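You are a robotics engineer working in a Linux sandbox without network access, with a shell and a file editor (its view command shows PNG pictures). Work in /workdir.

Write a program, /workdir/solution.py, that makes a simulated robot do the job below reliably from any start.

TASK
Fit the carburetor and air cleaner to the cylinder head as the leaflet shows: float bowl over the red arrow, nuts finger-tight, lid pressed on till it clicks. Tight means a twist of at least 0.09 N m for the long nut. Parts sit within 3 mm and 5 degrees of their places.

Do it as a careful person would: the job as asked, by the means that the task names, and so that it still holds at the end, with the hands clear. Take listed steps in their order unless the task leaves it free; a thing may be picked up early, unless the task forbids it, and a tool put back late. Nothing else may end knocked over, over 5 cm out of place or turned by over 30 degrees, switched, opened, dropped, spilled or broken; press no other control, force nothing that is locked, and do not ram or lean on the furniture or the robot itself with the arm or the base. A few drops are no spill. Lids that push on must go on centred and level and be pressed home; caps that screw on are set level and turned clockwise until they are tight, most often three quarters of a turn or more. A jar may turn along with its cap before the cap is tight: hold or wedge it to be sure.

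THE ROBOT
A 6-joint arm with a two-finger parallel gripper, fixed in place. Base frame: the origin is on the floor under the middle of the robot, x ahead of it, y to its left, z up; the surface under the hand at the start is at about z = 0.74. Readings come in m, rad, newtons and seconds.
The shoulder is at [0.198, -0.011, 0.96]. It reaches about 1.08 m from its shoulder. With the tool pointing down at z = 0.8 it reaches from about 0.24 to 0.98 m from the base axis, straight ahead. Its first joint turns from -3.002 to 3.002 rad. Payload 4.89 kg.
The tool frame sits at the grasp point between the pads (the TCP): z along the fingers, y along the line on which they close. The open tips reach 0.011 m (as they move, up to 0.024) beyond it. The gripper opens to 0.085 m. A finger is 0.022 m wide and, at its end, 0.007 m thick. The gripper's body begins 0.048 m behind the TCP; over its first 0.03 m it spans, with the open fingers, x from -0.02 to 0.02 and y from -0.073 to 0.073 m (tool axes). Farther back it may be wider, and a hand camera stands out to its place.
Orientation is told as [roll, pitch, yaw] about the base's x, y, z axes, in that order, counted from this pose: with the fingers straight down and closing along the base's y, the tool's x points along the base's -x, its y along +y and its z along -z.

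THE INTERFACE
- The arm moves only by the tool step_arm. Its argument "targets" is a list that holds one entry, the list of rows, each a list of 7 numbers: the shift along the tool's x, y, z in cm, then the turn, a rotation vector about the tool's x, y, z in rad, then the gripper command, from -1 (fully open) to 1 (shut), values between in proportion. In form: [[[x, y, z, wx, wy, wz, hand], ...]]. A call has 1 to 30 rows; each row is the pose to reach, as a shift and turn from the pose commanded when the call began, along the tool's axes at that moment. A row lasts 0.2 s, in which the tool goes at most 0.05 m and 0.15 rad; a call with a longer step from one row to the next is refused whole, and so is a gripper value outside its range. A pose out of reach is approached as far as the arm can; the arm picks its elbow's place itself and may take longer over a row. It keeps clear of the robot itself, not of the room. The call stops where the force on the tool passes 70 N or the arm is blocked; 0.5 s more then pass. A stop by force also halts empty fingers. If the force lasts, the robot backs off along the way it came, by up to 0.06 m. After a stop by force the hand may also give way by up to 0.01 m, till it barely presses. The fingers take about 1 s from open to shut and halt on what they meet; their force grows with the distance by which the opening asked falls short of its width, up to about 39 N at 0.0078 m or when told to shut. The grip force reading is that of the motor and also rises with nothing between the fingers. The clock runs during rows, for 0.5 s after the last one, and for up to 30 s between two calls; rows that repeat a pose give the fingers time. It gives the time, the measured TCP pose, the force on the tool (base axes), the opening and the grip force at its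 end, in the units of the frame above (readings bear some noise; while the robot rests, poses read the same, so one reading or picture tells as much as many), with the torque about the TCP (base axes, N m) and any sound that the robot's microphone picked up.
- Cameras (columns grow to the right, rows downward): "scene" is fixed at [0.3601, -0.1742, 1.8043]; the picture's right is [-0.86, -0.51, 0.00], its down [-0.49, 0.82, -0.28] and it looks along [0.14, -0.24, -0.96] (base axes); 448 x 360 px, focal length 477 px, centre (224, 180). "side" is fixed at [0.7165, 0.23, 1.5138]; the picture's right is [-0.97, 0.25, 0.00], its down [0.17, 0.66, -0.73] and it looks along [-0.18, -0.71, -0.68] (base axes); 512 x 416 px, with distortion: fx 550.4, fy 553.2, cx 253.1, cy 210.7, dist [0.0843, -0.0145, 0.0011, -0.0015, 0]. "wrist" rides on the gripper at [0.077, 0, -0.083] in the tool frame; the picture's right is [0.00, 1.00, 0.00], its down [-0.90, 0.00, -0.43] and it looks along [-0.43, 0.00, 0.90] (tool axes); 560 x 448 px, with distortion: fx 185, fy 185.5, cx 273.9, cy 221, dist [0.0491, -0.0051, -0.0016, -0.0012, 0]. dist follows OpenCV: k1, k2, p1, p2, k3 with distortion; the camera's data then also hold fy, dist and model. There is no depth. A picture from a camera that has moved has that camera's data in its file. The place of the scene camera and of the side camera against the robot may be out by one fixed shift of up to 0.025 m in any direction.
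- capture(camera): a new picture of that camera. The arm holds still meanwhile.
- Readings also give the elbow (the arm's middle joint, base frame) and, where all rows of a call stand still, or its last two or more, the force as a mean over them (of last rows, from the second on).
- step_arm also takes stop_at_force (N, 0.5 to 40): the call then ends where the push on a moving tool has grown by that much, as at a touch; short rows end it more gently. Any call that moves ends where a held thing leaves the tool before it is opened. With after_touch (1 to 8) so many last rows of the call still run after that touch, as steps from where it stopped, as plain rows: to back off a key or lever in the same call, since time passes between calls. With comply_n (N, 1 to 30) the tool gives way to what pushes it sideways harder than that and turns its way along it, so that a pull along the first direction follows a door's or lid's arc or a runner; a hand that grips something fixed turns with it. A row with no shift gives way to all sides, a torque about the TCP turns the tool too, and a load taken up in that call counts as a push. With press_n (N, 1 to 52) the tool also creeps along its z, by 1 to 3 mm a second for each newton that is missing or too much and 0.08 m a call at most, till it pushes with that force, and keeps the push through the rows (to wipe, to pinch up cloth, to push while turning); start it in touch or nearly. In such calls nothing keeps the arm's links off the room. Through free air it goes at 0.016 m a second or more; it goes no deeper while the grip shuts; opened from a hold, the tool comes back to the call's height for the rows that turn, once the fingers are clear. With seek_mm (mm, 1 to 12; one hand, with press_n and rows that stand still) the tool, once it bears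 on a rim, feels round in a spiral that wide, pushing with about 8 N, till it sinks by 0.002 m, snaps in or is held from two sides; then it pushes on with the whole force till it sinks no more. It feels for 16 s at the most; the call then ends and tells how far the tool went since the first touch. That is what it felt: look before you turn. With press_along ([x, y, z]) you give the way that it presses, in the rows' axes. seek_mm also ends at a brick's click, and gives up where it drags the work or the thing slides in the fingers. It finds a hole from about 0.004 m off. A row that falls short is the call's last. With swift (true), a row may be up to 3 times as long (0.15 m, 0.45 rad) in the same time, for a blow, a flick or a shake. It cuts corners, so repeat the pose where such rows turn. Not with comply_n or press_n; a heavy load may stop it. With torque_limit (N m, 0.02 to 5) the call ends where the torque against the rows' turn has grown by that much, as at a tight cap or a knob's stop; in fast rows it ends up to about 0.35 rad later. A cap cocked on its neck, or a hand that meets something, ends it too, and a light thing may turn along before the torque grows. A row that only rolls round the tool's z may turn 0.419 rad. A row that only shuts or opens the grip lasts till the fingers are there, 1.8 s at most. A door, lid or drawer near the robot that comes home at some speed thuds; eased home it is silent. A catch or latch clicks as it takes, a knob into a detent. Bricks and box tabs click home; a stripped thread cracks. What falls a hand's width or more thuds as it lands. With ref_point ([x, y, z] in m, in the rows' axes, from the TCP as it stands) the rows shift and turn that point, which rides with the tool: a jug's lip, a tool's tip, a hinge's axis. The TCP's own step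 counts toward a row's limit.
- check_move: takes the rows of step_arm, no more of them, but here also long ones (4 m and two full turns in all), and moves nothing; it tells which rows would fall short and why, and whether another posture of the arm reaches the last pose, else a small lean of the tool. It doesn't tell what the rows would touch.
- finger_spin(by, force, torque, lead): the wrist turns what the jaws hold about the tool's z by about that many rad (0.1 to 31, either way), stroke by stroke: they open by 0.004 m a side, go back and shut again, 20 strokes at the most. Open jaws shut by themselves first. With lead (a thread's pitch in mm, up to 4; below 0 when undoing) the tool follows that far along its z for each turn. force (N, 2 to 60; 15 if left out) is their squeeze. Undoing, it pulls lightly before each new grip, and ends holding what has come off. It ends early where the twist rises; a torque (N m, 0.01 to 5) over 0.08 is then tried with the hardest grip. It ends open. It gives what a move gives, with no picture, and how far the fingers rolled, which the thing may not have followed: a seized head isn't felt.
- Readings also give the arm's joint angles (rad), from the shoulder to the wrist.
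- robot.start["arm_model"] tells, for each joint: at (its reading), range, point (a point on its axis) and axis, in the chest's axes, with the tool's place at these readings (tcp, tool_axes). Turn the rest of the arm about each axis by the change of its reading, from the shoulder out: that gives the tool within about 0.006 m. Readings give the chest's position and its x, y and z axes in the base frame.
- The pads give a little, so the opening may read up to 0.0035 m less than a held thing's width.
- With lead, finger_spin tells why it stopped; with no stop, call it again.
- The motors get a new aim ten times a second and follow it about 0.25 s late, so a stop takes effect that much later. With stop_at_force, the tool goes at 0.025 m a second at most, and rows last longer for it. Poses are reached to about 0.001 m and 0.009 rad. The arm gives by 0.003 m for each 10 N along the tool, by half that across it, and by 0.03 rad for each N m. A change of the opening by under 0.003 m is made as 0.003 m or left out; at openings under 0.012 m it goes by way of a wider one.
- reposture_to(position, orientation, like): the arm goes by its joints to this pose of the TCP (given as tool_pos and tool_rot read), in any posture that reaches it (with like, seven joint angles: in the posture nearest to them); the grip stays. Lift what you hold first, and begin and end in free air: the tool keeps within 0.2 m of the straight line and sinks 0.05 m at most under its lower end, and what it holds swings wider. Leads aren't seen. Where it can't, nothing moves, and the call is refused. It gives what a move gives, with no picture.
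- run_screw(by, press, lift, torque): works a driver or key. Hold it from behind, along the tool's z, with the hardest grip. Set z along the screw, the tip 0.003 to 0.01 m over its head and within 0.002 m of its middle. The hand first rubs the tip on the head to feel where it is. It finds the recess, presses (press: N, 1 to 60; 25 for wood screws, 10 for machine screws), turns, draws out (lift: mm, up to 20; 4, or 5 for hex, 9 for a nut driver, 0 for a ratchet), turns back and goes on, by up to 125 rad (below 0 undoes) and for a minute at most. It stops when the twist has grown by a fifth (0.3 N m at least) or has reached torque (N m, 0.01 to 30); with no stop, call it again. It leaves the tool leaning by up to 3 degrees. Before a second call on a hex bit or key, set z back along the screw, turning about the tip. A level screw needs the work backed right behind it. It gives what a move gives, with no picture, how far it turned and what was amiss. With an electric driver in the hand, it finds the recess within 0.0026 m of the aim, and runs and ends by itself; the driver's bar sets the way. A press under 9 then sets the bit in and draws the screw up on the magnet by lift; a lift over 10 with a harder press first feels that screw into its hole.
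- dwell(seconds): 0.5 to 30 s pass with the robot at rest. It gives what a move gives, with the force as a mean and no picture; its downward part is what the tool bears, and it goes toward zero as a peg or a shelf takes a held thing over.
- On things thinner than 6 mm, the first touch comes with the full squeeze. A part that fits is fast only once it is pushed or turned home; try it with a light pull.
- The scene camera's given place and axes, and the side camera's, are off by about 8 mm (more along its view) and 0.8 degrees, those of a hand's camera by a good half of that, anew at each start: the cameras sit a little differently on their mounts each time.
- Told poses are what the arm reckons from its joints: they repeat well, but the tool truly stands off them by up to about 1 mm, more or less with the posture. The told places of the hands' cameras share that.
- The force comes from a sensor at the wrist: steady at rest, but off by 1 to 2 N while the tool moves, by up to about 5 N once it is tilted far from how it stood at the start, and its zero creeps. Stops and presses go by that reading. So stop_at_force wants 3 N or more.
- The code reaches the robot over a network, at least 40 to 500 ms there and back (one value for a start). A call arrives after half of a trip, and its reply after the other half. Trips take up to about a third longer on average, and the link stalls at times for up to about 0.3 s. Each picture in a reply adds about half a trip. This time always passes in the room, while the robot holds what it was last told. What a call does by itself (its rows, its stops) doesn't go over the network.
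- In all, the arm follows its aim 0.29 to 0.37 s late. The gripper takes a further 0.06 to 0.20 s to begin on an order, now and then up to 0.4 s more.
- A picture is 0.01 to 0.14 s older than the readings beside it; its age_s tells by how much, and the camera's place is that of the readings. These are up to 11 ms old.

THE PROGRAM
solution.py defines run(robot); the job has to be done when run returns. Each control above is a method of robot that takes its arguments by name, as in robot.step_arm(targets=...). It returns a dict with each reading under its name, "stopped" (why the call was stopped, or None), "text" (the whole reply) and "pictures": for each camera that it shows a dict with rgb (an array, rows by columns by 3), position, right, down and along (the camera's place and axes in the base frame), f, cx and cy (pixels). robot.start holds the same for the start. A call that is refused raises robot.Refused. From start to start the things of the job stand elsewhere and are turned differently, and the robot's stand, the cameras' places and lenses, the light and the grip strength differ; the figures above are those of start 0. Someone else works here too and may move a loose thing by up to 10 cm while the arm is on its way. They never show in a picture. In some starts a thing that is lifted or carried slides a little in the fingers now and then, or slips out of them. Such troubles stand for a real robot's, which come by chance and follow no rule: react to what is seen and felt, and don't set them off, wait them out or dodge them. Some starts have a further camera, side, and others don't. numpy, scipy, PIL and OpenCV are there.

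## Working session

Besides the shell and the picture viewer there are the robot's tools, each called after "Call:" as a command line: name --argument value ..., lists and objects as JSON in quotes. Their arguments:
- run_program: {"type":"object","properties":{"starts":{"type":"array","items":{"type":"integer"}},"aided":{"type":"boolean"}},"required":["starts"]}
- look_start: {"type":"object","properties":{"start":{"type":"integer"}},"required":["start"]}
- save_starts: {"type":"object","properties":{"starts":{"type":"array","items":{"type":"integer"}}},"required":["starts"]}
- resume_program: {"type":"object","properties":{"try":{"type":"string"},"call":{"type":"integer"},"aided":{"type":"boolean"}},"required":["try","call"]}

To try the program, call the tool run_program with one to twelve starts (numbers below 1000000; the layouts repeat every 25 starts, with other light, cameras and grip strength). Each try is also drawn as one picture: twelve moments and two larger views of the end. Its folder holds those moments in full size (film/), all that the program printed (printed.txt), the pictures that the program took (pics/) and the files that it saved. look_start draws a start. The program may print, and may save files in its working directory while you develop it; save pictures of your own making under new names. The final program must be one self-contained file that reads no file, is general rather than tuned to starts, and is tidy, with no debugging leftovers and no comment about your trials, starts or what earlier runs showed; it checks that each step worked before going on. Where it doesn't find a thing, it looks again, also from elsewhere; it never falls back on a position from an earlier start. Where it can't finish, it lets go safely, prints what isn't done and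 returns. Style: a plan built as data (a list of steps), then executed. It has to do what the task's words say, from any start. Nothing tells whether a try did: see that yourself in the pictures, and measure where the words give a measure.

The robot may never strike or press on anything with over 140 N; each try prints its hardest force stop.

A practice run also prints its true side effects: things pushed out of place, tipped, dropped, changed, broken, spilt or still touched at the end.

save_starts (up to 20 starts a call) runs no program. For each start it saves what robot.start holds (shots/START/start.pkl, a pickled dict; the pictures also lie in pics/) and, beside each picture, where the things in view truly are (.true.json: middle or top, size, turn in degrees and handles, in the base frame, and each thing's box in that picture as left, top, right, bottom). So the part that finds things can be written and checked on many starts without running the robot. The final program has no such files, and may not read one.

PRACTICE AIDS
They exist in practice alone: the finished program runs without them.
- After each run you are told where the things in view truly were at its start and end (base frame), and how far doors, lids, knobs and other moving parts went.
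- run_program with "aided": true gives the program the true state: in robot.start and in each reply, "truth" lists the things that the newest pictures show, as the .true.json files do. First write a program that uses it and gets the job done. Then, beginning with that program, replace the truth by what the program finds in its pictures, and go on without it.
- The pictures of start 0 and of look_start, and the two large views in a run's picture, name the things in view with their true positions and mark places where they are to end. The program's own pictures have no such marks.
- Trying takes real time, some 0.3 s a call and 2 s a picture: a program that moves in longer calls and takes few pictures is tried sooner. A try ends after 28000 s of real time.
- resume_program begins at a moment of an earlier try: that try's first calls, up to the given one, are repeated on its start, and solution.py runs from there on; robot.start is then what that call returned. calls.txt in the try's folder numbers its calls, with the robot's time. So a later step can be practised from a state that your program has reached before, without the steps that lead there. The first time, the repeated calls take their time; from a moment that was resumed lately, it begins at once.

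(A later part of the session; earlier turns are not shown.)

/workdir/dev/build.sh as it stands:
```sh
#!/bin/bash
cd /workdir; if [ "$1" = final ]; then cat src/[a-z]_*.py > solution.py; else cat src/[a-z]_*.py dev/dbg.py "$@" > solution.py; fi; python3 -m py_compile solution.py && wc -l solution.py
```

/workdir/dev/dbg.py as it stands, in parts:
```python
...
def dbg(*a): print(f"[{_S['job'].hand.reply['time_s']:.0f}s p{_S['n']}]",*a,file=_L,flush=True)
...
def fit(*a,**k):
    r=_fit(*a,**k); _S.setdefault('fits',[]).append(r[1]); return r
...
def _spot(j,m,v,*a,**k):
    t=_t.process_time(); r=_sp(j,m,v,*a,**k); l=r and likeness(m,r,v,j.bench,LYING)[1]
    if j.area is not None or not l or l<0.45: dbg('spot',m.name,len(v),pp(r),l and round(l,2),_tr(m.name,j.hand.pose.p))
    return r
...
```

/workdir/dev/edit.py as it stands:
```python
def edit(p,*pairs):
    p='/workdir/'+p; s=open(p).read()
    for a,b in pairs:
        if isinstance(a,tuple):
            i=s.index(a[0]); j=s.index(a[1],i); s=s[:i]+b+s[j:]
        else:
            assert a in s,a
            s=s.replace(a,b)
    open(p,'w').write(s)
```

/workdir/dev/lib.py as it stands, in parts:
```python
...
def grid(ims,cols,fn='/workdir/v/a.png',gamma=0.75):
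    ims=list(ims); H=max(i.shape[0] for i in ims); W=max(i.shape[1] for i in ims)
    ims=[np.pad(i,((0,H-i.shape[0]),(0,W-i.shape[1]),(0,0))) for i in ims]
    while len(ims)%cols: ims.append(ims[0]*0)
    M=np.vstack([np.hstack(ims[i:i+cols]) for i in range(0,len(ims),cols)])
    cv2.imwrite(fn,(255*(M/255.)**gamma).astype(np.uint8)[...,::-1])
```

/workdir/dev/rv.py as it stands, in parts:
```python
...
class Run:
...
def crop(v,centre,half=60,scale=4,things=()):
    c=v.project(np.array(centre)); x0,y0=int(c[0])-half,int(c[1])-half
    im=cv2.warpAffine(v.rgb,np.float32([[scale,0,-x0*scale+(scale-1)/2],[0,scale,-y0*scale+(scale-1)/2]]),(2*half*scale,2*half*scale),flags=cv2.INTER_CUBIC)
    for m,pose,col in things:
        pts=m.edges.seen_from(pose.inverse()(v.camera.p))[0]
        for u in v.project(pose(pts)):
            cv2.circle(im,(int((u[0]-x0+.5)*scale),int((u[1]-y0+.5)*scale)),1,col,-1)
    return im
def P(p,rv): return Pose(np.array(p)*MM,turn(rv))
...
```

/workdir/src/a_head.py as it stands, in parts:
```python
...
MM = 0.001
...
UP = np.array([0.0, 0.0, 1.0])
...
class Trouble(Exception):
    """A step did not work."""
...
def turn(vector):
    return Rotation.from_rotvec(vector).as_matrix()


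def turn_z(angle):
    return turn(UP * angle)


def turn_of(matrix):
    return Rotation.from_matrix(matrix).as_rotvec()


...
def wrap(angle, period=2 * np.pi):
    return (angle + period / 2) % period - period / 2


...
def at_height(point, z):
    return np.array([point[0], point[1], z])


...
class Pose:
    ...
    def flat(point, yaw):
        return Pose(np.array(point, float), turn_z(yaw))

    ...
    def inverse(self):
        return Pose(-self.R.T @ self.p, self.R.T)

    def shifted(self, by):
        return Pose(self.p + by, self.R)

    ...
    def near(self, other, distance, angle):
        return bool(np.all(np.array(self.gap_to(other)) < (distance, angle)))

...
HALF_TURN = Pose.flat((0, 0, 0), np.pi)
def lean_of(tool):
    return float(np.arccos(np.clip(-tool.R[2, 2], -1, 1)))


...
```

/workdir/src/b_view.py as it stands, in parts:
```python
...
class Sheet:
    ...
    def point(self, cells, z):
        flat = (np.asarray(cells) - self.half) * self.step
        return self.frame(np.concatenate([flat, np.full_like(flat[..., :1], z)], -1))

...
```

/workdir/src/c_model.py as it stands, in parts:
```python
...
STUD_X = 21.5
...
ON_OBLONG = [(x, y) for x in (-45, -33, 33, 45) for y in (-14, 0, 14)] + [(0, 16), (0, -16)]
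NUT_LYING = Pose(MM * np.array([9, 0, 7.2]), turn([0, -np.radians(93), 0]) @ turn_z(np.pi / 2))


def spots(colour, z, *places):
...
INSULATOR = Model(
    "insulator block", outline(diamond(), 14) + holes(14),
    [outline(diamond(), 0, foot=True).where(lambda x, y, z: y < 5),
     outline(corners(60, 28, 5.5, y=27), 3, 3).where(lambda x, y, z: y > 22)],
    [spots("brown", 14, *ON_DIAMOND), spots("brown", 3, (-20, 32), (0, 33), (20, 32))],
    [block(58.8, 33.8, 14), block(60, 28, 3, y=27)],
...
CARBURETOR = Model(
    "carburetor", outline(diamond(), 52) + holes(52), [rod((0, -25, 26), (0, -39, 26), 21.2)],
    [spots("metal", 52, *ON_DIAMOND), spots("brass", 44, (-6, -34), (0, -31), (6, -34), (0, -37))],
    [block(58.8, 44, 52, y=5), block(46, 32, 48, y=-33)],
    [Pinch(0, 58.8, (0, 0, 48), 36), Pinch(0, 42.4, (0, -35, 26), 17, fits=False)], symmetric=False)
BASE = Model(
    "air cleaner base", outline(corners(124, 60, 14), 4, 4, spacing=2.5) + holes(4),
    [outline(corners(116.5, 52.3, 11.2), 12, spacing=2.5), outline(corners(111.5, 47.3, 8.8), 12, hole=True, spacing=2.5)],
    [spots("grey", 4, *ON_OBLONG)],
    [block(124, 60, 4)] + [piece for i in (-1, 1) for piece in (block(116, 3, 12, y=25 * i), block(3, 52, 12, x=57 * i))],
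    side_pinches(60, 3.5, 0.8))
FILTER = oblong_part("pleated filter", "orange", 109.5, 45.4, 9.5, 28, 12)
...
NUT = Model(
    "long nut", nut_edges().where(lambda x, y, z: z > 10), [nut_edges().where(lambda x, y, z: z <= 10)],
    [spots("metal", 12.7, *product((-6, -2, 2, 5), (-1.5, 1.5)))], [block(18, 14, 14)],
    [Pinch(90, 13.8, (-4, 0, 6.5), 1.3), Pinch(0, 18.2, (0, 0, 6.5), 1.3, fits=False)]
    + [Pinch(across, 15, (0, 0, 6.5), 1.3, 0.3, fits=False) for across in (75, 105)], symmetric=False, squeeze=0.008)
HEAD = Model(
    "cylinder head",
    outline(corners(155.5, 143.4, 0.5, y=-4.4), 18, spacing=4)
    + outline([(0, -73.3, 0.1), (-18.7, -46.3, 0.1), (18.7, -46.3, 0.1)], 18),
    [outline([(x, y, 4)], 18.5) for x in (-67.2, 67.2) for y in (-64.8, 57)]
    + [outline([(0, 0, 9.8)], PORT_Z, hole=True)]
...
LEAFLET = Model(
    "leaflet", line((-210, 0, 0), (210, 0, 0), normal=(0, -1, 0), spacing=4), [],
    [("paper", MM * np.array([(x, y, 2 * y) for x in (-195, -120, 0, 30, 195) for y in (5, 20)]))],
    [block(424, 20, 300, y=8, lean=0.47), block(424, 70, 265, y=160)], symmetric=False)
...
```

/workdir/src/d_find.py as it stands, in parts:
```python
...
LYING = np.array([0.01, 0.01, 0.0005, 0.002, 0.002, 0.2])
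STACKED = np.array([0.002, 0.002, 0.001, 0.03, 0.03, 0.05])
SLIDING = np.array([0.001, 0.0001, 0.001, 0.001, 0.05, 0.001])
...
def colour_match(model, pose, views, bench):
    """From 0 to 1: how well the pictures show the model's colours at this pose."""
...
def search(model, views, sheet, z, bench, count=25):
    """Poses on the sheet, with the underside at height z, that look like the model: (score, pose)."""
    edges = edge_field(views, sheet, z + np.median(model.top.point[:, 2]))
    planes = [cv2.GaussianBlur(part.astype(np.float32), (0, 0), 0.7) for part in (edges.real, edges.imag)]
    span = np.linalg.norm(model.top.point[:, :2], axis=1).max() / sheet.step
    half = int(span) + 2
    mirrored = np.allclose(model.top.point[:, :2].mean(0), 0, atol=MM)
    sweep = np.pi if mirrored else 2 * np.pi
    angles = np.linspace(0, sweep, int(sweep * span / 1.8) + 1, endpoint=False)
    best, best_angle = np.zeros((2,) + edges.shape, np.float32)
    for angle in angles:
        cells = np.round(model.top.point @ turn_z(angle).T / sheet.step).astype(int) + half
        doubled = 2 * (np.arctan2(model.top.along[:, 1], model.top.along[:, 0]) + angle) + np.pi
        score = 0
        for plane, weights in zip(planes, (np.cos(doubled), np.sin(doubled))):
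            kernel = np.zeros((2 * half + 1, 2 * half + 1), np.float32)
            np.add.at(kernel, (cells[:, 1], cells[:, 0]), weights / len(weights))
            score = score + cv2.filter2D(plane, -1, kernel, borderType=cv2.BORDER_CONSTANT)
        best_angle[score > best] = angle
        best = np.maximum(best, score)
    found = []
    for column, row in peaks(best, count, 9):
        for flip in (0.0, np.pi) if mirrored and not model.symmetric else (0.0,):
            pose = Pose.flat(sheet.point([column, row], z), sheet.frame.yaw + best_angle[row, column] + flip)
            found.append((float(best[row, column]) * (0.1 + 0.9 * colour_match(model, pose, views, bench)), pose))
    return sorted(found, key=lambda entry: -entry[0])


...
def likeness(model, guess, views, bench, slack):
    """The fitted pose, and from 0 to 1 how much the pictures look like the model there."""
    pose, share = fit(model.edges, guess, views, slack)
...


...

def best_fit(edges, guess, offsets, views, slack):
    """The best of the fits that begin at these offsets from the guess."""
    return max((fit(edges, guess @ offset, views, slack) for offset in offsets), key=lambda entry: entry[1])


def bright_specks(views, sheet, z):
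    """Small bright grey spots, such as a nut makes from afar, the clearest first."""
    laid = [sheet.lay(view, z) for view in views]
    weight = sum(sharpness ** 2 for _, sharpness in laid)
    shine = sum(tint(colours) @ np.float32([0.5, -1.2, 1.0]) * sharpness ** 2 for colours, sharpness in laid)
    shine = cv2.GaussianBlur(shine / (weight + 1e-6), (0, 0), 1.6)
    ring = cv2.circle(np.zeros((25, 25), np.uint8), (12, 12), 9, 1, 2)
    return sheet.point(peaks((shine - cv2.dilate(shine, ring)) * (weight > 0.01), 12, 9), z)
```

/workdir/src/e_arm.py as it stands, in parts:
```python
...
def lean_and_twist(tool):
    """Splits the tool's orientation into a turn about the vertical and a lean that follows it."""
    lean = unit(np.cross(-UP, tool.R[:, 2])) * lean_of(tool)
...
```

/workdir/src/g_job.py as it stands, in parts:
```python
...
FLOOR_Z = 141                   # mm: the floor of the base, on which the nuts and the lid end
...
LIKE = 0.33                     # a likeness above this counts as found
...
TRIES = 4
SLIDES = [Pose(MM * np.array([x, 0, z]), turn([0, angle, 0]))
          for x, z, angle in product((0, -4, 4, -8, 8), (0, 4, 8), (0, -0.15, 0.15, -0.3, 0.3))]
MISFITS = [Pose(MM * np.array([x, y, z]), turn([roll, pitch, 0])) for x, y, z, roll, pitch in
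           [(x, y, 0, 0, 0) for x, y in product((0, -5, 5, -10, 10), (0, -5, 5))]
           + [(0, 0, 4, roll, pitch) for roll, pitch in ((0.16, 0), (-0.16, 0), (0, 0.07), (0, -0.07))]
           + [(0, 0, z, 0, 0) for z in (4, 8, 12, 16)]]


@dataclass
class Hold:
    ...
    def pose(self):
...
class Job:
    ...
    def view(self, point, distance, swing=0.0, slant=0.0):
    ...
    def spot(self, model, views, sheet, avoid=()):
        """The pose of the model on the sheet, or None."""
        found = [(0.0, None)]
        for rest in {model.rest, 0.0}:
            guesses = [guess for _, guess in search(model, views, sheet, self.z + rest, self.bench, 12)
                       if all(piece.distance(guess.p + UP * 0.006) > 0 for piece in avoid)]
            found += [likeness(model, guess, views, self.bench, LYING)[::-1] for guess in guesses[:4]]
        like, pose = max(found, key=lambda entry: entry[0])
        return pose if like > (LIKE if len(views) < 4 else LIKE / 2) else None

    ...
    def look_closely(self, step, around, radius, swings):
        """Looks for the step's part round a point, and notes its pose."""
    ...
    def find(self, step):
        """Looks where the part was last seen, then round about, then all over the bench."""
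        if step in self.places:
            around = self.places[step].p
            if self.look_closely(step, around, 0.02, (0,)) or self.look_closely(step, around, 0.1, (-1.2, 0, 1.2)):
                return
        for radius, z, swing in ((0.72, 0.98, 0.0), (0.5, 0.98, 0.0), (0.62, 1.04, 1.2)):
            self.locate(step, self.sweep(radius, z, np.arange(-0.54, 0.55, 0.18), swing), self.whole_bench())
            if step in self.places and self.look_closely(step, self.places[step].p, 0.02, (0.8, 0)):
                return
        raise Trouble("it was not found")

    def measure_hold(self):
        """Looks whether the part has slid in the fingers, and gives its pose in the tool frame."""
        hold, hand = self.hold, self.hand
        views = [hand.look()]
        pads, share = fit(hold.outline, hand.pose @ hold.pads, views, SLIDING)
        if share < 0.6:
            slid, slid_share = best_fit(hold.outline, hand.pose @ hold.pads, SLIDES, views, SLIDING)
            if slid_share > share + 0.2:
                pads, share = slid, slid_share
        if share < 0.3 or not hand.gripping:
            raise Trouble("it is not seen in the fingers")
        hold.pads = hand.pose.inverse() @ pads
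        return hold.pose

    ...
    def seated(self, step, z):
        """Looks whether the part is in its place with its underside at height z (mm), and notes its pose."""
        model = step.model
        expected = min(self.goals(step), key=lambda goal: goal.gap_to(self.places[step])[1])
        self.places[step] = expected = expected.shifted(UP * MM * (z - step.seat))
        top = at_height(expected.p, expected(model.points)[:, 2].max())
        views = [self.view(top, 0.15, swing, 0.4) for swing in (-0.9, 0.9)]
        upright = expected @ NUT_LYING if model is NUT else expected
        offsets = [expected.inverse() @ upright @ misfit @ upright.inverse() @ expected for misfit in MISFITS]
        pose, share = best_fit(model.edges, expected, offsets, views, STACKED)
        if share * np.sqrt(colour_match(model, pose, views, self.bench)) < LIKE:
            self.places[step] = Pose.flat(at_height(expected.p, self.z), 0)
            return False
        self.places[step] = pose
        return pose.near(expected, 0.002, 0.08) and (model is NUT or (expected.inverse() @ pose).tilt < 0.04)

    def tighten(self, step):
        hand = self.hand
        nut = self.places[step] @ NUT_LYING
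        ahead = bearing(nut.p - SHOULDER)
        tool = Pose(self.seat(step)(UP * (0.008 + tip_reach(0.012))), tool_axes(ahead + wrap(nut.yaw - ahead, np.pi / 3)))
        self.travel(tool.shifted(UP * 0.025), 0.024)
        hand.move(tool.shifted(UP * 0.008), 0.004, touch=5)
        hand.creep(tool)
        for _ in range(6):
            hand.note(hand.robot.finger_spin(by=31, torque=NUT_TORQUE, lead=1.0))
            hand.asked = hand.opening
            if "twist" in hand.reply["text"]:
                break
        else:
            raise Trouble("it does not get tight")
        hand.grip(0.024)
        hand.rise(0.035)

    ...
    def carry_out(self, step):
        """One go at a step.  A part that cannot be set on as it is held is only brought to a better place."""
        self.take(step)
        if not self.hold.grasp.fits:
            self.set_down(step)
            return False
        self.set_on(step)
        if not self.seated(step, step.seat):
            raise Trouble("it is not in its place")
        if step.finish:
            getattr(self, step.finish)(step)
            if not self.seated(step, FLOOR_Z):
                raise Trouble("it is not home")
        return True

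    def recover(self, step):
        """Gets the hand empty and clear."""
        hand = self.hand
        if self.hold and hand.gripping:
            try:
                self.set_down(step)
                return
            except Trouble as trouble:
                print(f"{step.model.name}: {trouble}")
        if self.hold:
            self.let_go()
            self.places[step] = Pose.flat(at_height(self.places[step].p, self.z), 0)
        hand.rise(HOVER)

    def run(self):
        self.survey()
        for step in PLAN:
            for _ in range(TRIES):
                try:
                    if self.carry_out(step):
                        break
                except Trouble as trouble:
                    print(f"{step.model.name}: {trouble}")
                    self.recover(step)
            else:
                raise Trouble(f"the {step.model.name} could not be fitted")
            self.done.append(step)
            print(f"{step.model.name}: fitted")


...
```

```bash
cd /workdir; cat > /tmp/e.py <<'E'
exec(open('/workdir/dev/edit.py').read())
edit('src/d_find.py',
(('def best_fit(','def bright_specks'),'''def best_fit(edges, guess, offsets, views, slack, margin):
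    """The best of the fits that begin at these offsets from the guess.  One that ends far off must win by `margin`."""
    fits = [fit(edges, guess @ offset, views, slack) for offset in offsets]
    return max(fits, key=lambda entry: entry[1] - margin * (not entry[0].near(guess, 0.002, 1.0)))


'''),
('''    mirrored = np.allclose(model.top.point[:, :2].mean(0), 0, atol=MM)
''','''    mirrored = np.allclose(model.top.point[:, :2].mean(0), 0, atol=3 * MM)
'''))
edit('src/g_job.py',
('''           + [(0, 0, z, 0, 0) for z in (4, 8, 12, 16)]]
''','''           + [(0, 0, z, 0, 0) for z in (4, 8, 12, 16)]]
NUT_MISFITS = [NUT_LYING @ Pose.flat(UP * z * MM, yaw) @ end @ NUT_LYING.inverse()
               for z, yaw, end in product((0, 3, 6), (0, -0.35, 0.35), (Pose.flat((0, 0, 0), 0), NUT_ON_HEAD))]
'''),
('''            found += [likeness(model, guess, views, self.bench, LYING)[::-1] for guess in guesses[:4]]
''','''            found += [likeness(model, guess.shifted(guess.R[:, 0] * shift), views, self.bench, LYING)[::-1]
                      for guess in guesses[:4] for shift in ((0, -0.003, 0.003) if model is NUT else (0,))]
'''),
('''            if self.look_closely(step, around, 0.02, (0,)) or self.look_closely(step, around, 0.1, (-1.2, 0, 1.2)):
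                return
''','''            if self.look_closely(step, around, 0.02, swings):
                return
            if self.look_closely(step, around, 0.1, (-1.2, 0, 1.2)) and self.look_closely(step, self.places[step].p, 0.02, swings):
                return
'''),
('''        if step in self.places:
            around = self.places[step].p
''','''        swings = (-1.5, 1.5, 0) if step.model is NUT else (0,)
        if step in self.places:
            around = self.places[step].p
'''),
('self.look_closely(step, self.places[step].p, 0.02, (0.8, 0))','self.look_closely(step, self.places[step].p, 0.02, swings)'),
('''            slid, slid_share = best_fit(hold.outline, hand.pose @ hold.pads, SLIDES, views, SLIDING)
            if slid_share > share + 0.2:
                pads, share = slid, slid_share
''','''            pads, share = best_fit(hold.outline, hand.pose @ hold.pads, SLIDES, views, SLIDING, 0.2)
'''),
(('        upright = expected @ NUT_LYING if','    def tighten'),'''        pose, share = best_fit(model.edges, expected, NUT_MISFITS if model is NUT else MISFITS, views, STACKED, 0.06)
        if share * np.sqrt(colour_match(model, pose, views, self.bench)) < LIKE:
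            self.places[step] = Pose.flat(at_height(expected.p, self.z), 0)
            return False
        self.places[step] = pose
        if model is NUT:
            error = (expected @ NUT_LYING).inverse() @ pose @ NUT_LYING
            return np.linalg.norm(error.p) < 0.002 and error.tilt < 0.15
        return pose.near(expected, 0.002, 0.08) and (expected.inverse() @ pose).tilt < 0.04

'''),
(('''        if step.finish:
            getattr''','''    def recover'''),'''        return True

    def finish(self, step):
        for _ in range(TRIES):
            try:
                getattr(self, step.finish)(step)
                if self.seated(step, FLOOR_Z):
                    return
            except Trouble as trouble:
                print(f"{step.model.name}: {trouble}")
                self.recover(step)
        raise Trouble(f"the {step.model.name} did not go home")

'''),
('''            self.done.append(step)
''','''            if step.finish:
                self.finish(step)
            self.done.append(step)
'''))
edit('src/c_model.py',
('''@ turn_z(np.pi / 2))
''','''@ turn_z(np.pi / 2))
NUT_ON_HEAD = Pose(MM * 18 * UP, turn([np.pi, 0, 0]))
'''))
edit('dev/dbg.py',
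('''    if j.area is not None or''','''    if m is NUT and r: dbg('   flipped',round(max(likeness(m,(r@HALF_TURN).shifted(r.R[:,0]*d),v,j.bench,LYING)[1] for d in (0,-.003,.003)),2),'flange to',round(np.degrees(r.yaw)))
    if j.area is not None or'''))
E
python3 /tmp/e.py; dev/build.sh; cat > /tmp/t1.py <<'E'
exec(open('/workdir/dev/rv.py').read())
print(NUT.top.point.mean(0), [ (m.name,m.top.point[:,:2].mean(0)) for m in (HEAD,LEAFLET,INSULATOR,CARBURETOR)])
for run,ns,x,z,yaw in ((21,(72,73),-1,147,-.523),(21,(74,75),-1,141,-.523),(18,(67,68),-1,147,.53),(18,(76,77),1,147,.53)):
    r=Run(run); views=[r.view(n) for n in ns]
    exp=r.head@Pose.flat(MM*np.array([x*STUD_X,0,z]),yaw)@NUT_LYING.inverse()
    fits=[fit(NUT.edges,exp@o,views,STACKED) for o in NUT_MISFITS]
    print(run,ns,' '.join(f'{s:.2f}' for p,s in fits[0::2]),'| flipped',' '.join(f'{s:.2f}' for p,s in fits[1::2]))
    p,s=best_fit(NUT.edges,exp,NUT_MISFITS,views,STACKED,.06); e=(exp@NUT_LYING).inverse()@p@NUT_LYING
    print('   ',e.p*1000,e.tilt,e.yaw,s,colour_match(NUT,p,views,r.bench))
E
python3 /tmp/t1.py
```

```text
1452 solution.py
[ 0.0018 -0.      0.0125] [('cylinder head', array([ 0.    , -0.0203])), ('leaflet', array([0., 0.])), ('insulator block', array([0., 0.])), ('carburetor', array([0., 0.]))]
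21 (72, 73) 0.44 0.38 0.44 0.43 0.39 0.30 0.36 0.32 0.26 | flipped 0.74 0.59 0.64 0.74 0.59 0.67 0.37 0.30 0.30
    [-0.1881 -0.0149 17.4006] 3.1178178553546627 -0.014544299151040148 0.7443864345550537 0.7734541687898299
21 (74, 75) 0.32 0.35 0.42 0.28 0.27 0.37 0.35 0.27 0.36 | flipped 0.57 0.54 0.70 0.56 0.54 0.69 0.35 0.29 0.36
    [-0.1639 -0.0144 17.6193] 3.124447653098833 0.33413274691687084 0.6957467198371887 0.8763760919928039
18 (67, 68) 0.60 0.57 0.79 0.57 0.52 0.81 0.37 0.47 0.46 | flipped 0.51 0.47 0.52 0.48 0.43 0.51 0.32 0.36 0.44
    [0.0014 0.1311 0.1139] 0.00680752580022814 0.32403397532275613 0.8085744380950928 0.5356452947562059
18 (76, 77) 0.59 0.68 0.63 0.30 0.49 0.57 0.31 0.48 0.43 | flipped 0.44 0.48 0.45 0.37 0.47 0.42 0.33 0.45 0.42
    [-0.4497 -0.0604 -0.0938] 0.013566734222512925 -0.3619187816581056 0.6839115023612976 0.9522062878307214
```

Call:
run_program --starts '[0]' --aided true

```text
start 0: the program ran to its end; ended at 1556 s after 631 calls; force stops 0; side effects: none; picture: runs/022_start0/film.png
truly, at the start (base frame, m): port gasket middle [0.648, -0.263, 0.755], turned -125.0 degrees; insulator block middle [0.844, -0.29, 0.747], turned -170.0 degrees; carburetor gasket middle [0.702, -0.299, 0.755], turned -125.0 degrees; carburetor middle [0.54, -0.23, 0.766], turned -161.0 degrees; spacer plate middle [0.755, -0.336, 0.756], turned -125.0 degrees; air cleaner base middle [0.354, -0.468, 0.746], turned -21.0 degrees; pleated filter middle [0.525, -0.573, 0.754], turned -55.0 degrees; foam pad middle [0.211, -0.57, 0.744], turned 56.0 degrees; long nut middle [0.599, -0.481, 0.747], turned -63.0 degrees; long nut middle [0.311, -0.68, 0.747], turned 88.0 degrees; air cleaner lid middle [0.358,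 -0.793, 0.761], turned 115.0 degrees
truly, at the end (base frame, m): port gasket middle [0.576, -0.365, 0.805], turned -136.0 degrees; insulator block middle [0.585, -0.373, 0.812], turned -134.0 degrees; carburetor gasket middle [0.577, -0.364, 0.82], turned -134.0 degrees; carburetor middle [0.566, -0.357, 0.847], turned -135.0 degrees; spacer plate middle [0.577, -0.364, 0.875], turned -135.0 degrees; air cleaner base middle [0.577, -0.364, 0.883], turned 45.0 degrees; pleated filter middle [0.578, -0.364, 0.899], turned 45.0 degrees; foam pad middle [0.211, -0.57, 0.744], turned 56.0 degrees; long nut middle [0.561, -0.379, 0.89], turned 75.0 degrees; long nut middle [0.591, -0.349, 0.89], turned 64.0 degrees; air cleaner lid middle [0.358, -0.793, 0.761], turned 115.0 degrees; gasket stand middle [0.702, -0.299, 0.747], turned -125.0 degrees; carburetor leaflet middle [0.794, -0.634, 0.873], turned -135.0 degrees
port gasket: fitted
insulator block: fitted
carburetor gasket: fitted
carburetor: fitted
spacer plate: fitted
air cleaner base: fitted
long nut: fitted
long nut: fitted
pleated filter: it is not in its place
pleated filter: it is not in its place
pleated filter: it is not in its place
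pleated filter: it is not in its place
Stopped: the pleated filter could not be fitted.  Not done: pleated filter, foam pad, air cleaner lid.
```

```bash
cd /workdir; grep -v "there (" runs/022_start0/dbg.txt | cut -c1-170 | awk '/spot long nut/{f=1} f' | head -70
```

```text
[557s p66] spot long nut 3 (312.9 -679.6 739.7) rv(-0.000 -0.000 -1.598) 0.73 TRUE (311.0 -680.0 747.0) yaw 88 tilt 93
[557s p66]   choose (True, 0.77, 0.0138, 'lean', 0.39)
[584s p68]    grip 0.0058 -> 0.014 26.3 [0.8, 0.0, -0.5]
[587s p70]    hold (-0.0 0.1) -0.008 share 0.90 0.90 n=97 TRUE (0.0 -1.7 6.5) tilt 93
[601s p71]    hold (0.1 0.0) -0.009 share 0.81 0.81 n=97 TRUE (-0.4 1.2 6.7) tilt 1
[616s p71]     reply: stopped in row 3: touch as was asked; the co   (-20.9 -0.4 147.9) [2.4, -0.2, 0.5] 0.014
[618s p71]   let go (-20.9 -0.4 147.9) rv(-0.001 -0.001 -0.526)
[629s p73]   SEATED long nut (-21.8 -0.1 146.8) rv(0.004 0.022 -0.525) 0.80 TRUE (591.0 -349.0 896.0) yaw 105 tilt 0
[708s p73]     reply:   18.326 (591.8 -348.4 917.5) [-0.5, 0.3, -0.2] 0.0191
[771s p73]     reply:   15.708 (591.0 -348.9 915.6) [-0.3, -0.6, -0.4] 0.0191
[806s p73]     reply: the twist at the wrist rose to the torque as  4.363 (592.0 -348.5 914.7) [-0.5, -0.4, -0.6] 0.0191
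[820s p75]   SEATED long nut (-21.4 -0.2 140.8) rv(0.007 -0.013 -0.171) 0.79 TRUE (592.0 -349.0 890.0) yaw 64 tilt 0
[848s p78]    flipped 0.62 flange to 117
[848s p78] spot long nut 3 (600.4 -481.2 740.0) rv(0.000 -0.000 2.041) 0.71 TRUE (599.0 -481.0 747.0) yaw -63 tilt 93
[848s p78]   choose (True, 0.8, 0.0138, 'lean', 0.52)
[868s p80]    grip 0.0058 -> 0.014 31.0 [-2.4, -1.3, -0.1]
[871s p82]    hold (0.0 -0.0) -0.001 share 0.89 0.89 n=78 TRUE (0.8 1.6 6.9) tilt 93
[879s p83]    hold (-0.1 -0.2) 0.004 share 0.72 0.72 n=78 TRUE (-0.1 1.9 6.9) tilt 1
[892s p83]     reply: stopped in row 3: touch as was asked; the co   (22.1 -0.7 148.6) [2.1, 0.8, 0.6] 0.0136
[896s p83]   let go (22.0 -0.6 148.6) rv(0.001 -0.003 -0.780)
[907s p85]   SEATED long nut (21.7 -0.4 146.6) rv(0.005 -0.004 -0.789) 0.79 TRUE (561.0 -379.0 896.0) yaw 88 tilt 0
[986s p85]     reply:   18.151 (561.7 -379.1 916.5) [-0.3, 0.2, -0.7] 0.0191
[1048s p85]     reply:   15.708 (561.9 -379.0 914.1) [-0.7, 0.3, -0.4] 0.0191
[1084s p85]     reply: the twist at the wrist rose to the torque as  3.91 (561.6 -378.9 913.8) [-0.6, -0.4, -0.9] 0.0191
[1098s p87]   SEATED long nut (21.5 0.0 140.4) rv(0.001 0.004 -1.117) 0.72 TRUE (561.0 -379.0 890.0) yaw 75 tilt 0
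[1105s p88] spot pleated filter 1 (526.6 -573.2 740.2) rv(0.000 -0.000 2.176) 0.97 TRUE (525.0 -573.0 754.0) yaw -55 tilt 0
[1105s p88]   choose (True, 0.03, 0.0454, 'lean', 0.0)
[1120s p90]    grip 0.0414 -> 0.0449 17.5 [-1.0, 0.1, -0.7]
[1123s p92]    hold (0.0 0.2) 0.001 share 0.88 0.88 n=93 TRUE (0.8 1.8 14.2) tilt 0
[1132s p93]    hold (0.0 0.2) 0.002 share 0.81 0.81 n=93 TRUE (-0.9 1.1 13.9) tilt 0
[1145s p93]     reply: stopped in row 3: touch as was asked; the co   (-0.8 0.8 149.1) [-0.5, -0.3, -0.3] 0.0449
[1148s p94]    hold (0.0 0.2) 0.003 share 0.82 0.82 n=93 TRUE (-0.8 0.7 13.9) tilt 0
[1160s p94]     reply: stopped in row 2: touch as was asked; the co   (-0.4 0.5 149.1) [-1.0, 0.1, -0.5] 0.0449
[1163s p95]    hold (0.0 0.2) 0.002 share 0.82 0.82 n=93 TRUE (-1.0 0.7 14.2) tilt 1
[1176s p95]     reply: stopped in row 3: touch as was asked; the co   (-1.2 0.0 148.3) [-0.6, 0.0, -0.9] 0.0444
[1178s p96]    hold (0.0 0.2) 0.013 share 0.79 0.79 n=93 TRUE (-0.6 0.9 13.9) tilt 0
[1195s p96]   let go (1.2 0.1 141.2) rv(-0.004 0.007 3.137)
[1206s p98]   NOT SEATED pleated filter (-0.5 1.8 141.1) rv(-0.005 0.092 -3.138) 0.77 TRUE (577.0 -365.0 895.0) yaw -135 tilt 0
[1206s p98] !! TROUBLE carry_out it is not in its place
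[1210s p98]   choose (True, 0.03, 0.0454, 'lean', 0.06)
[1224s p100]    grip 0.0414 -> 0.0453 18.0 [-1.8, 2.4, -0.4]
[1227s p102]    hold (-0.1 0.1) -0.002 share 0.80 0.80 n=87 TRUE (0.0 1.2 14.6) tilt 0
[1236s p103]    hold (-0.1 0.1) 0.003 share 0.72 0.72 n=87 TRUE (1.8 -0.6 14.0) tilt 3
[1250s p103]     reply: stopped in row 2: touch as was asked; the co   (0.0 0.6 147.4) [-0.3, -0.6, -0.6] 0.0453
[1252s p104]    hold (-0.5 -0.1) 0.013 share 0.71 0.71 n=87 TRUE (1.7 -0.6 14.1) tilt 3
[1268s p104]     reply: stopped in row 3: touch as was asked; the co   (0.1 0.9 147.7) [-0.7, -1.0, 0.0] 0.0453
[1271s p105]    hold (-0.6 0.1) 0.025 share 0.72 0.72 n=87 TRUE (1.9 -1.0 14.5) tilt 3
[1284s p105]     reply: stopped in row 3: touch as was asked; the co   (-1.5 -0.4 147.6) [-1.2, 0.3, -1.8] 0.0449
[1286s p106]    hold (0.2 0.3) 0.048 share 0.74 0.74 n=87 TRUE (1.8 -0.3 15.1) tilt 2
[1301s p106]     reply: stopped in row 2: touch as was asked; the co   (0.8 1.0 147.4) [-0.6, -0.7, 0.0] 0.0449
[1302s p106]     reply: stopped in row 5: touch as was asked; the co   (0.8 1.0 147.6) [-0.4, -0.4, 0.4] 0.0449
[1304s p106]     reply: stopped in row 5: touch as was asked; the co   (0.7 1.0 147.6) [0.0, -0.7, 0.2] 0.0449
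[1306s p106]   let go (0.7 1.0 147.6) rv(0.003 -0.003 0.000)
[1318s p108]   NOT SEATED pleated filter (0.1 2.7 145.1) rv(0.190 0.002 -0.004) 0.87 TRUE (576.0 -364.0 899.0) yaw 45 tilt 11
[1318s p108] !! TROUBLE carry_out it is not in its place
[1321s p108]   choose (True, 0.03, 0.0454, 'lean', 0.19)
[1341s p110]    grip 0.0414 -> 0.0449 17.5 [-1.5, 2.5, -0.6]
[1344s p112]    hold (-0.1 0.1) -0.002 share 0.82 0.82 n=94 TRUE (1.0 -0.9 14.8) tilt 11
[1346s p113]    hold (-0.1 0.2) -0.001 share 0.82 0.82 n=94 TRUE (0.5 -1.1 14.0) tilt 0
[1359s p113]     reply: stopped in row 3: touch as was asked; the co   (-0.8 0.5 148.7) [-0.2, 0.2, -0.7] 0.0449
[1362s p114]    hold (-0.1 0.2) -0.003 share 0.80 0.80 n=94 TRUE (0.8 -0.7 14.1) tilt 0
[1375s p114]     reply: stopped in row 2: touch as was asked; the co   (-0.2 0.5 148.7) [-0.6, -0.2, -0.7] 0.0449
[1378s p115]    hold (-0.1 0.3) -0.003 share 0.83 0.83 n=94 TRUE (1.2 -1.3 14.7) tilt 0
[1390s p115]     reply: stopped in row 3: touch as was asked; the co   (-1.0 1.0 148.7) [-0.1, -0.6, -0.7] 0.0449
[1393s p116]    hold (-0.2 0.3) -0.004 share 0.80 0.80 n=94 TRUE (0.7 -1.6 14.3) tilt 0
[1407s p116]     reply: stopped in row 3: touch as was asked; the co   (0.9 0.6 148.5) [-0.5, -0.9, 0.5] 0.0449
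[1410s p117]    hold (-0.2 0.4) -0.004 share 0.78 0.78 n=94 TRUE (1.0 -0.6 14.8) tilt 0
[1424s p117]     reply: stopped in row 3: touch as was asked; the co   (0.3 1.9 148.3) [0.1, -0.4, -0.7] 0.0449
[1426s p118]    hold (-0.2 0.3) -0.005 share 0.81 0.81 n=94 TRUE (0.3 -0.8 14.9) tilt 0
[1441s p118]     reply: stopped in row 3: touch as was asked; the co   (0.7 -0.2 147.6) [-0.4, -0.7, 0.2] 0.0449
```

```bash
cd /workdir; grep "there (\|spot" runs/022_start0/dbg.txt | cut -c1-130 | head -30; cat > /tmp/t1.py <<'E'
exec(open('/workdir/dev/rv.py').read())
r=Run(22)
ims=[]
good=r.head@P((0,0,141),(0,0,0)); bad=r.head@P((-0.5,1.8,141.1),(-0.005,0.092,-3.138))
for n in (97,98):
    v=r.view(n); c=r.head(MM*np.array([0,0,160]))
    ims.append(crop(v,c,100,4,[(FILTER,good,(0,255,0)),(FILTER,bad,(255,0,255))]))
grid(ims,2)
E
python3 /tmp/t1.py
```

```text
[86s p13] spot port gasket 1 (648.8 -262.4 754.3) rv(0.000 0.000 0.968) 0.95 TRUE (648.0 -263.0 755.0) yaw -125 tilt 0
[89s p14]    there (648.9 -262.3 754.1) rv(0.000 0.000 0.966) 0.89 
[98s p15]    there (649.1 -262.2 754.2) rv(0.000 0.000 0.968) 0.76 
[150s p21] spot insulator block 1 (843.1 -276.6 740.1) rv(0.000 -0.000 -2.966) 0.75 TRUE (844.0 -290.0 747.0) yaw -170 tilt 0
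[158s p22]    there (843.1 -276.9 739.9) rv(0.000 -0.001 -2.966) 0.78 
[167s p23]    there (843.5 -276.8 739.8) rv(0.000 -0.001 -2.964) 0.67 
[223s p29] spot carburetor gasket 1 (702.9 -298.8 754.3) rv(-0.000 0.000 0.968) 0.93 TRUE (702.0 -299.0 755.0) yaw -125 tilt 0
[226s p30]    there (702.8 -298.9 754.1) rv(0.000 0.000 0.964) 0.83 
[234s p31]    there (703.0 -298.7 754.1) rv(0.000 0.000 0.967) 0.69 
[291s p37] spot carburetor 1 (547.3 -241.2 740.2) rv(-0.000 0.000 -2.816) 0.91 TRUE (540.0 -230.0 766.0) yaw -161 tilt 0
[299s p38]    there (547.4 -241.3 740.0) rv(-0.000 0.000 -2.814) 0.95 
[308s p39]    there (547.6 -241.0 740.0) rv(-0.000 0.000 -2.814) 0.80 
[366s p45] spot spacer plate 1 (756.5 -335.7 754.1) rv(-0.000 0.000 0.967) 0.92 TRUE (756.0 -336.0 756.0) yaw -125 tilt 0
[369s p46]    there (756.3 -335.5 754.1) rv(-0.000 0.000 0.967) 0.68 
[378s p47]    there (756.6 -335.7 753.9) rv(0.000 0.000 0.968) 0.83 
[428s p53] spot air cleaner base 1 (355.6 -467.9 739.7) rv(-0.000 -0.000 2.783) 0.81 TRUE (354.0 -468.0 746.0) yaw -21 tilt 0
[438s p54]    there (355.7 -468.0 739.7) rv(0.000 -0.000 2.784) 0.78 
[447s p55]    there (355.7 -467.9 739.7) rv(0.001 -0.001 2.783) 0.77 
[557s p66] spot long nut 3 (312.9 -679.6 739.7) rv(-0.000 -0.000 -1.598) 0.73 TRUE (311.0 -680.0 747.0) yaw 88 tilt 93
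[572s p67]    there (312.9 -679.7 739.7) rv(-0.000 -0.000 -1.579) 0.69 
[581s p68]    there (313.0 -680.1 739.8) rv(0.000 -0.000 -1.599) 0.65 
[848s p78] spot long nut 3 (600.4 -481.2 740.0) rv(0.000 -0.000 2.041) 0.71 TRUE (599.0 -481.0 747.0) yaw -63 tilt 93
[856s p79]    there (600.1 -481.3 740.0) rv(0.000 -0.000 2.030) 0.82 
[865s p80]    there (600.2 -481.3 739.9) rv(0.000 -0.000 2.039) 0.75 
[1105s p88] spot pleated filter 1 (526.6 -573.2 740.2) rv(0.000 -0.000 2.176) 0.97 TRUE (525.0 -573.0 754.0) yaw -55 tilt 0
[1108s p89]    there (526.4 -573.0 740.1) rv(0.000 -0.000 2.175) 0.96 
[1117s p90]    there (526.7 -573.4 740.1) rv(-0.000 0.000 2.176) 0.88 
[1213s p99]    there (579.4 -366.1 880.9) rv(-0.055 -0.026 0.790) 0.83 
[1222s p100]    there (578.8 -366.3 880.7) rv(-0.055 -0.026 0.786) 0.74 
[1329s p109]    there (579.8 -366.1 884.9) rv(0.095 -0.223 -2.350) 0.93 
```

View /workdir/v/a.png

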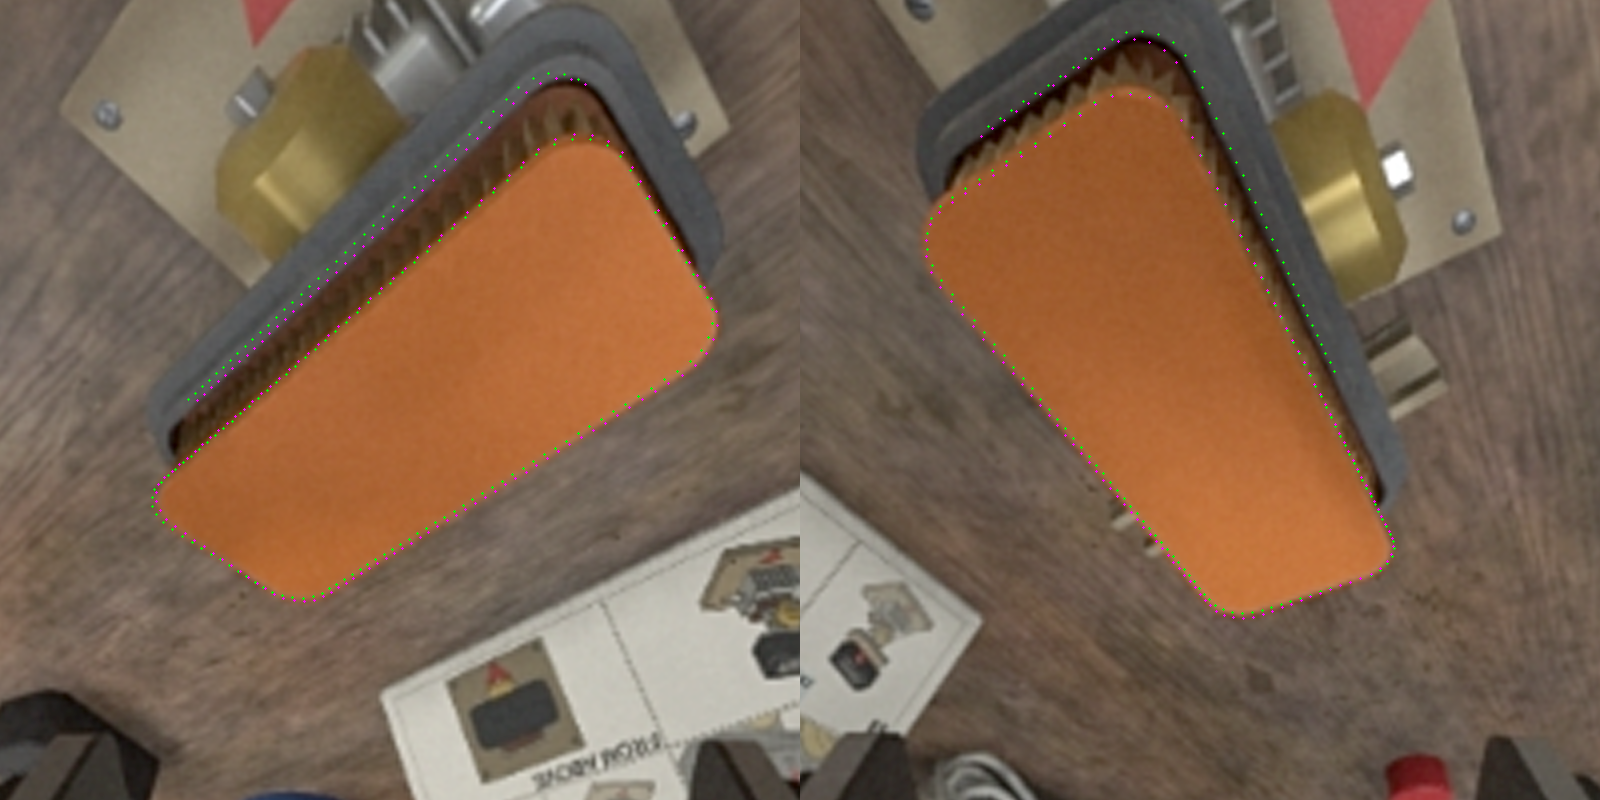

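```bash
cd /workdir; cat > /tmp/t1.py <<'E'
exec(open('/workdir/dev/rv.py').read())
r=Run(22)
print(r.fix*1000,r.z,r.head.p,r.head.yaw)
FL=np.array([.002,.002,.0001,.001,.001,.03])
g=r.head@P((0,0,137),(0,0,0))
for n in (62,63,72,73,74,75,84,85,86,87,71,83,93,94):
    v=r.view(n); p,s=fit(BASE.edges,g,[v],FL); e=r.head.inverse()@p
    print(n,(e.p*1000).round(2),round(e.yaw,3),round(s,2),'tool yaw',round(wrap(lean_and_twist(v.tool)[1]-r.head.yaw),2),'lean',round(lean_of(v.tool),2))
for ns in ((62,63),(72,73),(86,87)):
    p,s=fit(BASE.edges,g,[r.view(n) for n in ns],STACKED); e=r.head.inverse()@p
    print(ns,(e.p*1000).round(2),turn_of(e.R),round(s,2))
for n in (10,11,12):
    v=r.view(n); p,s=fit(HEAD.edges,r.head,[v],FL); e=r.head.inverse()@p
    print(n,(e.p*1000).round(2),round(e.yaw,3),round(s,2),'tool yaw',round(wrap(lean_and_twist(v.tool)[1]-r.head.yaw),2),'lean',round(lean_of(v.tool),2))
g=r.head@P((0,0,141),(0,0,0))
p,s=fit(FILTER.top,g,[r.view(n) for n in (97,98)],STACKED); e=r.head.inverse()@p
print((e.p*1000).round(2),turn_of(e.R),round(s,2))
grid([r.view(n).rgb for n in (93,58,17+1,83)],2)
E
python3 /tmp/t1.py; grep -n "base" -A12 runs/022_start0/dbg.txt | grep "reply\|let go\|SEATED" | head -8 | cut -c1-150
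```

```text
[ 1.0644 -2.5698  5.1954 -1.1655 -5.8264 -5.3279] 0.7404104702527199 [ 0.5776 -0.3643  0.7397] -2.3548454352928307
62 [ -0.31   0.51 136.98] 0.0 0.75 tool yaw 0.85 lean 0.39
63 [ -0.26   0.53 136.98] -0.001 0.59 tool yaw 2.64 lean 0.4
72 [ -0.31   0.49 136.97] 0.001 0.69 tool yaw 0.87 lean 0.4
73 [ -0.41   0.39 136.96] 0.001 0.69 tool yaw 2.66 lean 0.4
74 [ -0.69   0.34 136.97] 0.001 0.65 tool yaw 0.87 lean 0.4
75 [ -0.64   0.43 136.99] -0.0 0.67 tool yaw 2.66 lean 0.4
84 [ -0.38   0.28 136.96] -0.0 0.65 tool yaw 0.8 lean 0.39
85 [ -0.37   0.34 136.98] -0.002 0.64 tool yaw 2.6 lean 0.4
86 [ -0.46   0.47 136.95] -0.002 0.65 tool yaw 0.81 lean 0.4
87 [ -0.02   0.42 136.99] -0.004 0.66 tool yaw 2.59 lean 0.4
71 [ -0.07   2.06 136.98] 0.014 0.37 tool yaw 1.05 lean 1.22
83 [ -0.49   1.51 136.97] -0.0 0.56 tool yaw 0.78 lean 1.1
93 [ -0.24   0.51 137.  ] -0.007 0.22 tool yaw -0.0 lean 0.0
94 [ -0.08   0.27 137.  ] -0.006 0.22 tool yaw 0.0 lean 0.0
(62, 63) [ -0.31   0.6  136.81] [ 0.0014  0.0002 -0.0002] 0.67
(72, 73) [ -0.35   0.51 136.72] [-0.0008  0.0017  0.0013] 0.68
(86, 87) [ -0.47   0.66 136.5 ] [ 0.0036  0.0057 -0.0007] 0.68
10 [ 0.15  0.19 -0.01] -0.0 0.88 tool yaw 0.35 lean 0.0
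11 [-0.16 -0.09  0.  ] -0.0 0.84 tool yaw 3.13 lean 0.0
12 [ 0.01 -0.12 -0.02] -0.0 0.84 tool yaw 1.75 lean 0.0
[ -0.24   1.28 140.68] [0.0314 0.0052 0.0033] 0.8
57-[474s p58]     reply: stopped in row 2: touch as was asked; the co   (0.1 -0.2 151.6) [-0.6, -0.1, -0.6] 0.06
59-[488s p59]     reply: stopped in row 3: touch as was asked; the co   (-0.5 0.3 152.3) [-0.5, -0.4, -0.6] 0.06
61-[504s p60]     reply: stopped in row 3: touch as was asked; the co   (-0.6 0.0 152.1) [-0.1, -0.3, -0.1] 0.06
64:[537s p63]   SEATED air cleaner base (-0.3 0.6 136.8) rv(0.001 0.000 -0.000) 0.67 TRUE (577.0 -364.0 883.0) yaw 45 tilt 0
73-[616s p71]     reply: stopped in row 3: touch as was asked; the co   (-20.9 -0.4 147.9) [2.4, -0.2, 0.5] 0.014
74-[618s p71]   let go (-20.9 -0.4 147.9) rv(-0.001 -0.001 -0.526)
75-[629s p73]   SEATED long nut (-21.8 -0.1 146.8) rv(0.004 0.022 -0.525) 0.80 TRUE (591.0 -349.0 896.0) yaw 105 tilt 0
76-[708s p73]     reply:   18.326 (591.8 -348.4 917.5) [-0.5, 0.3, -0.2] 0.0191
```

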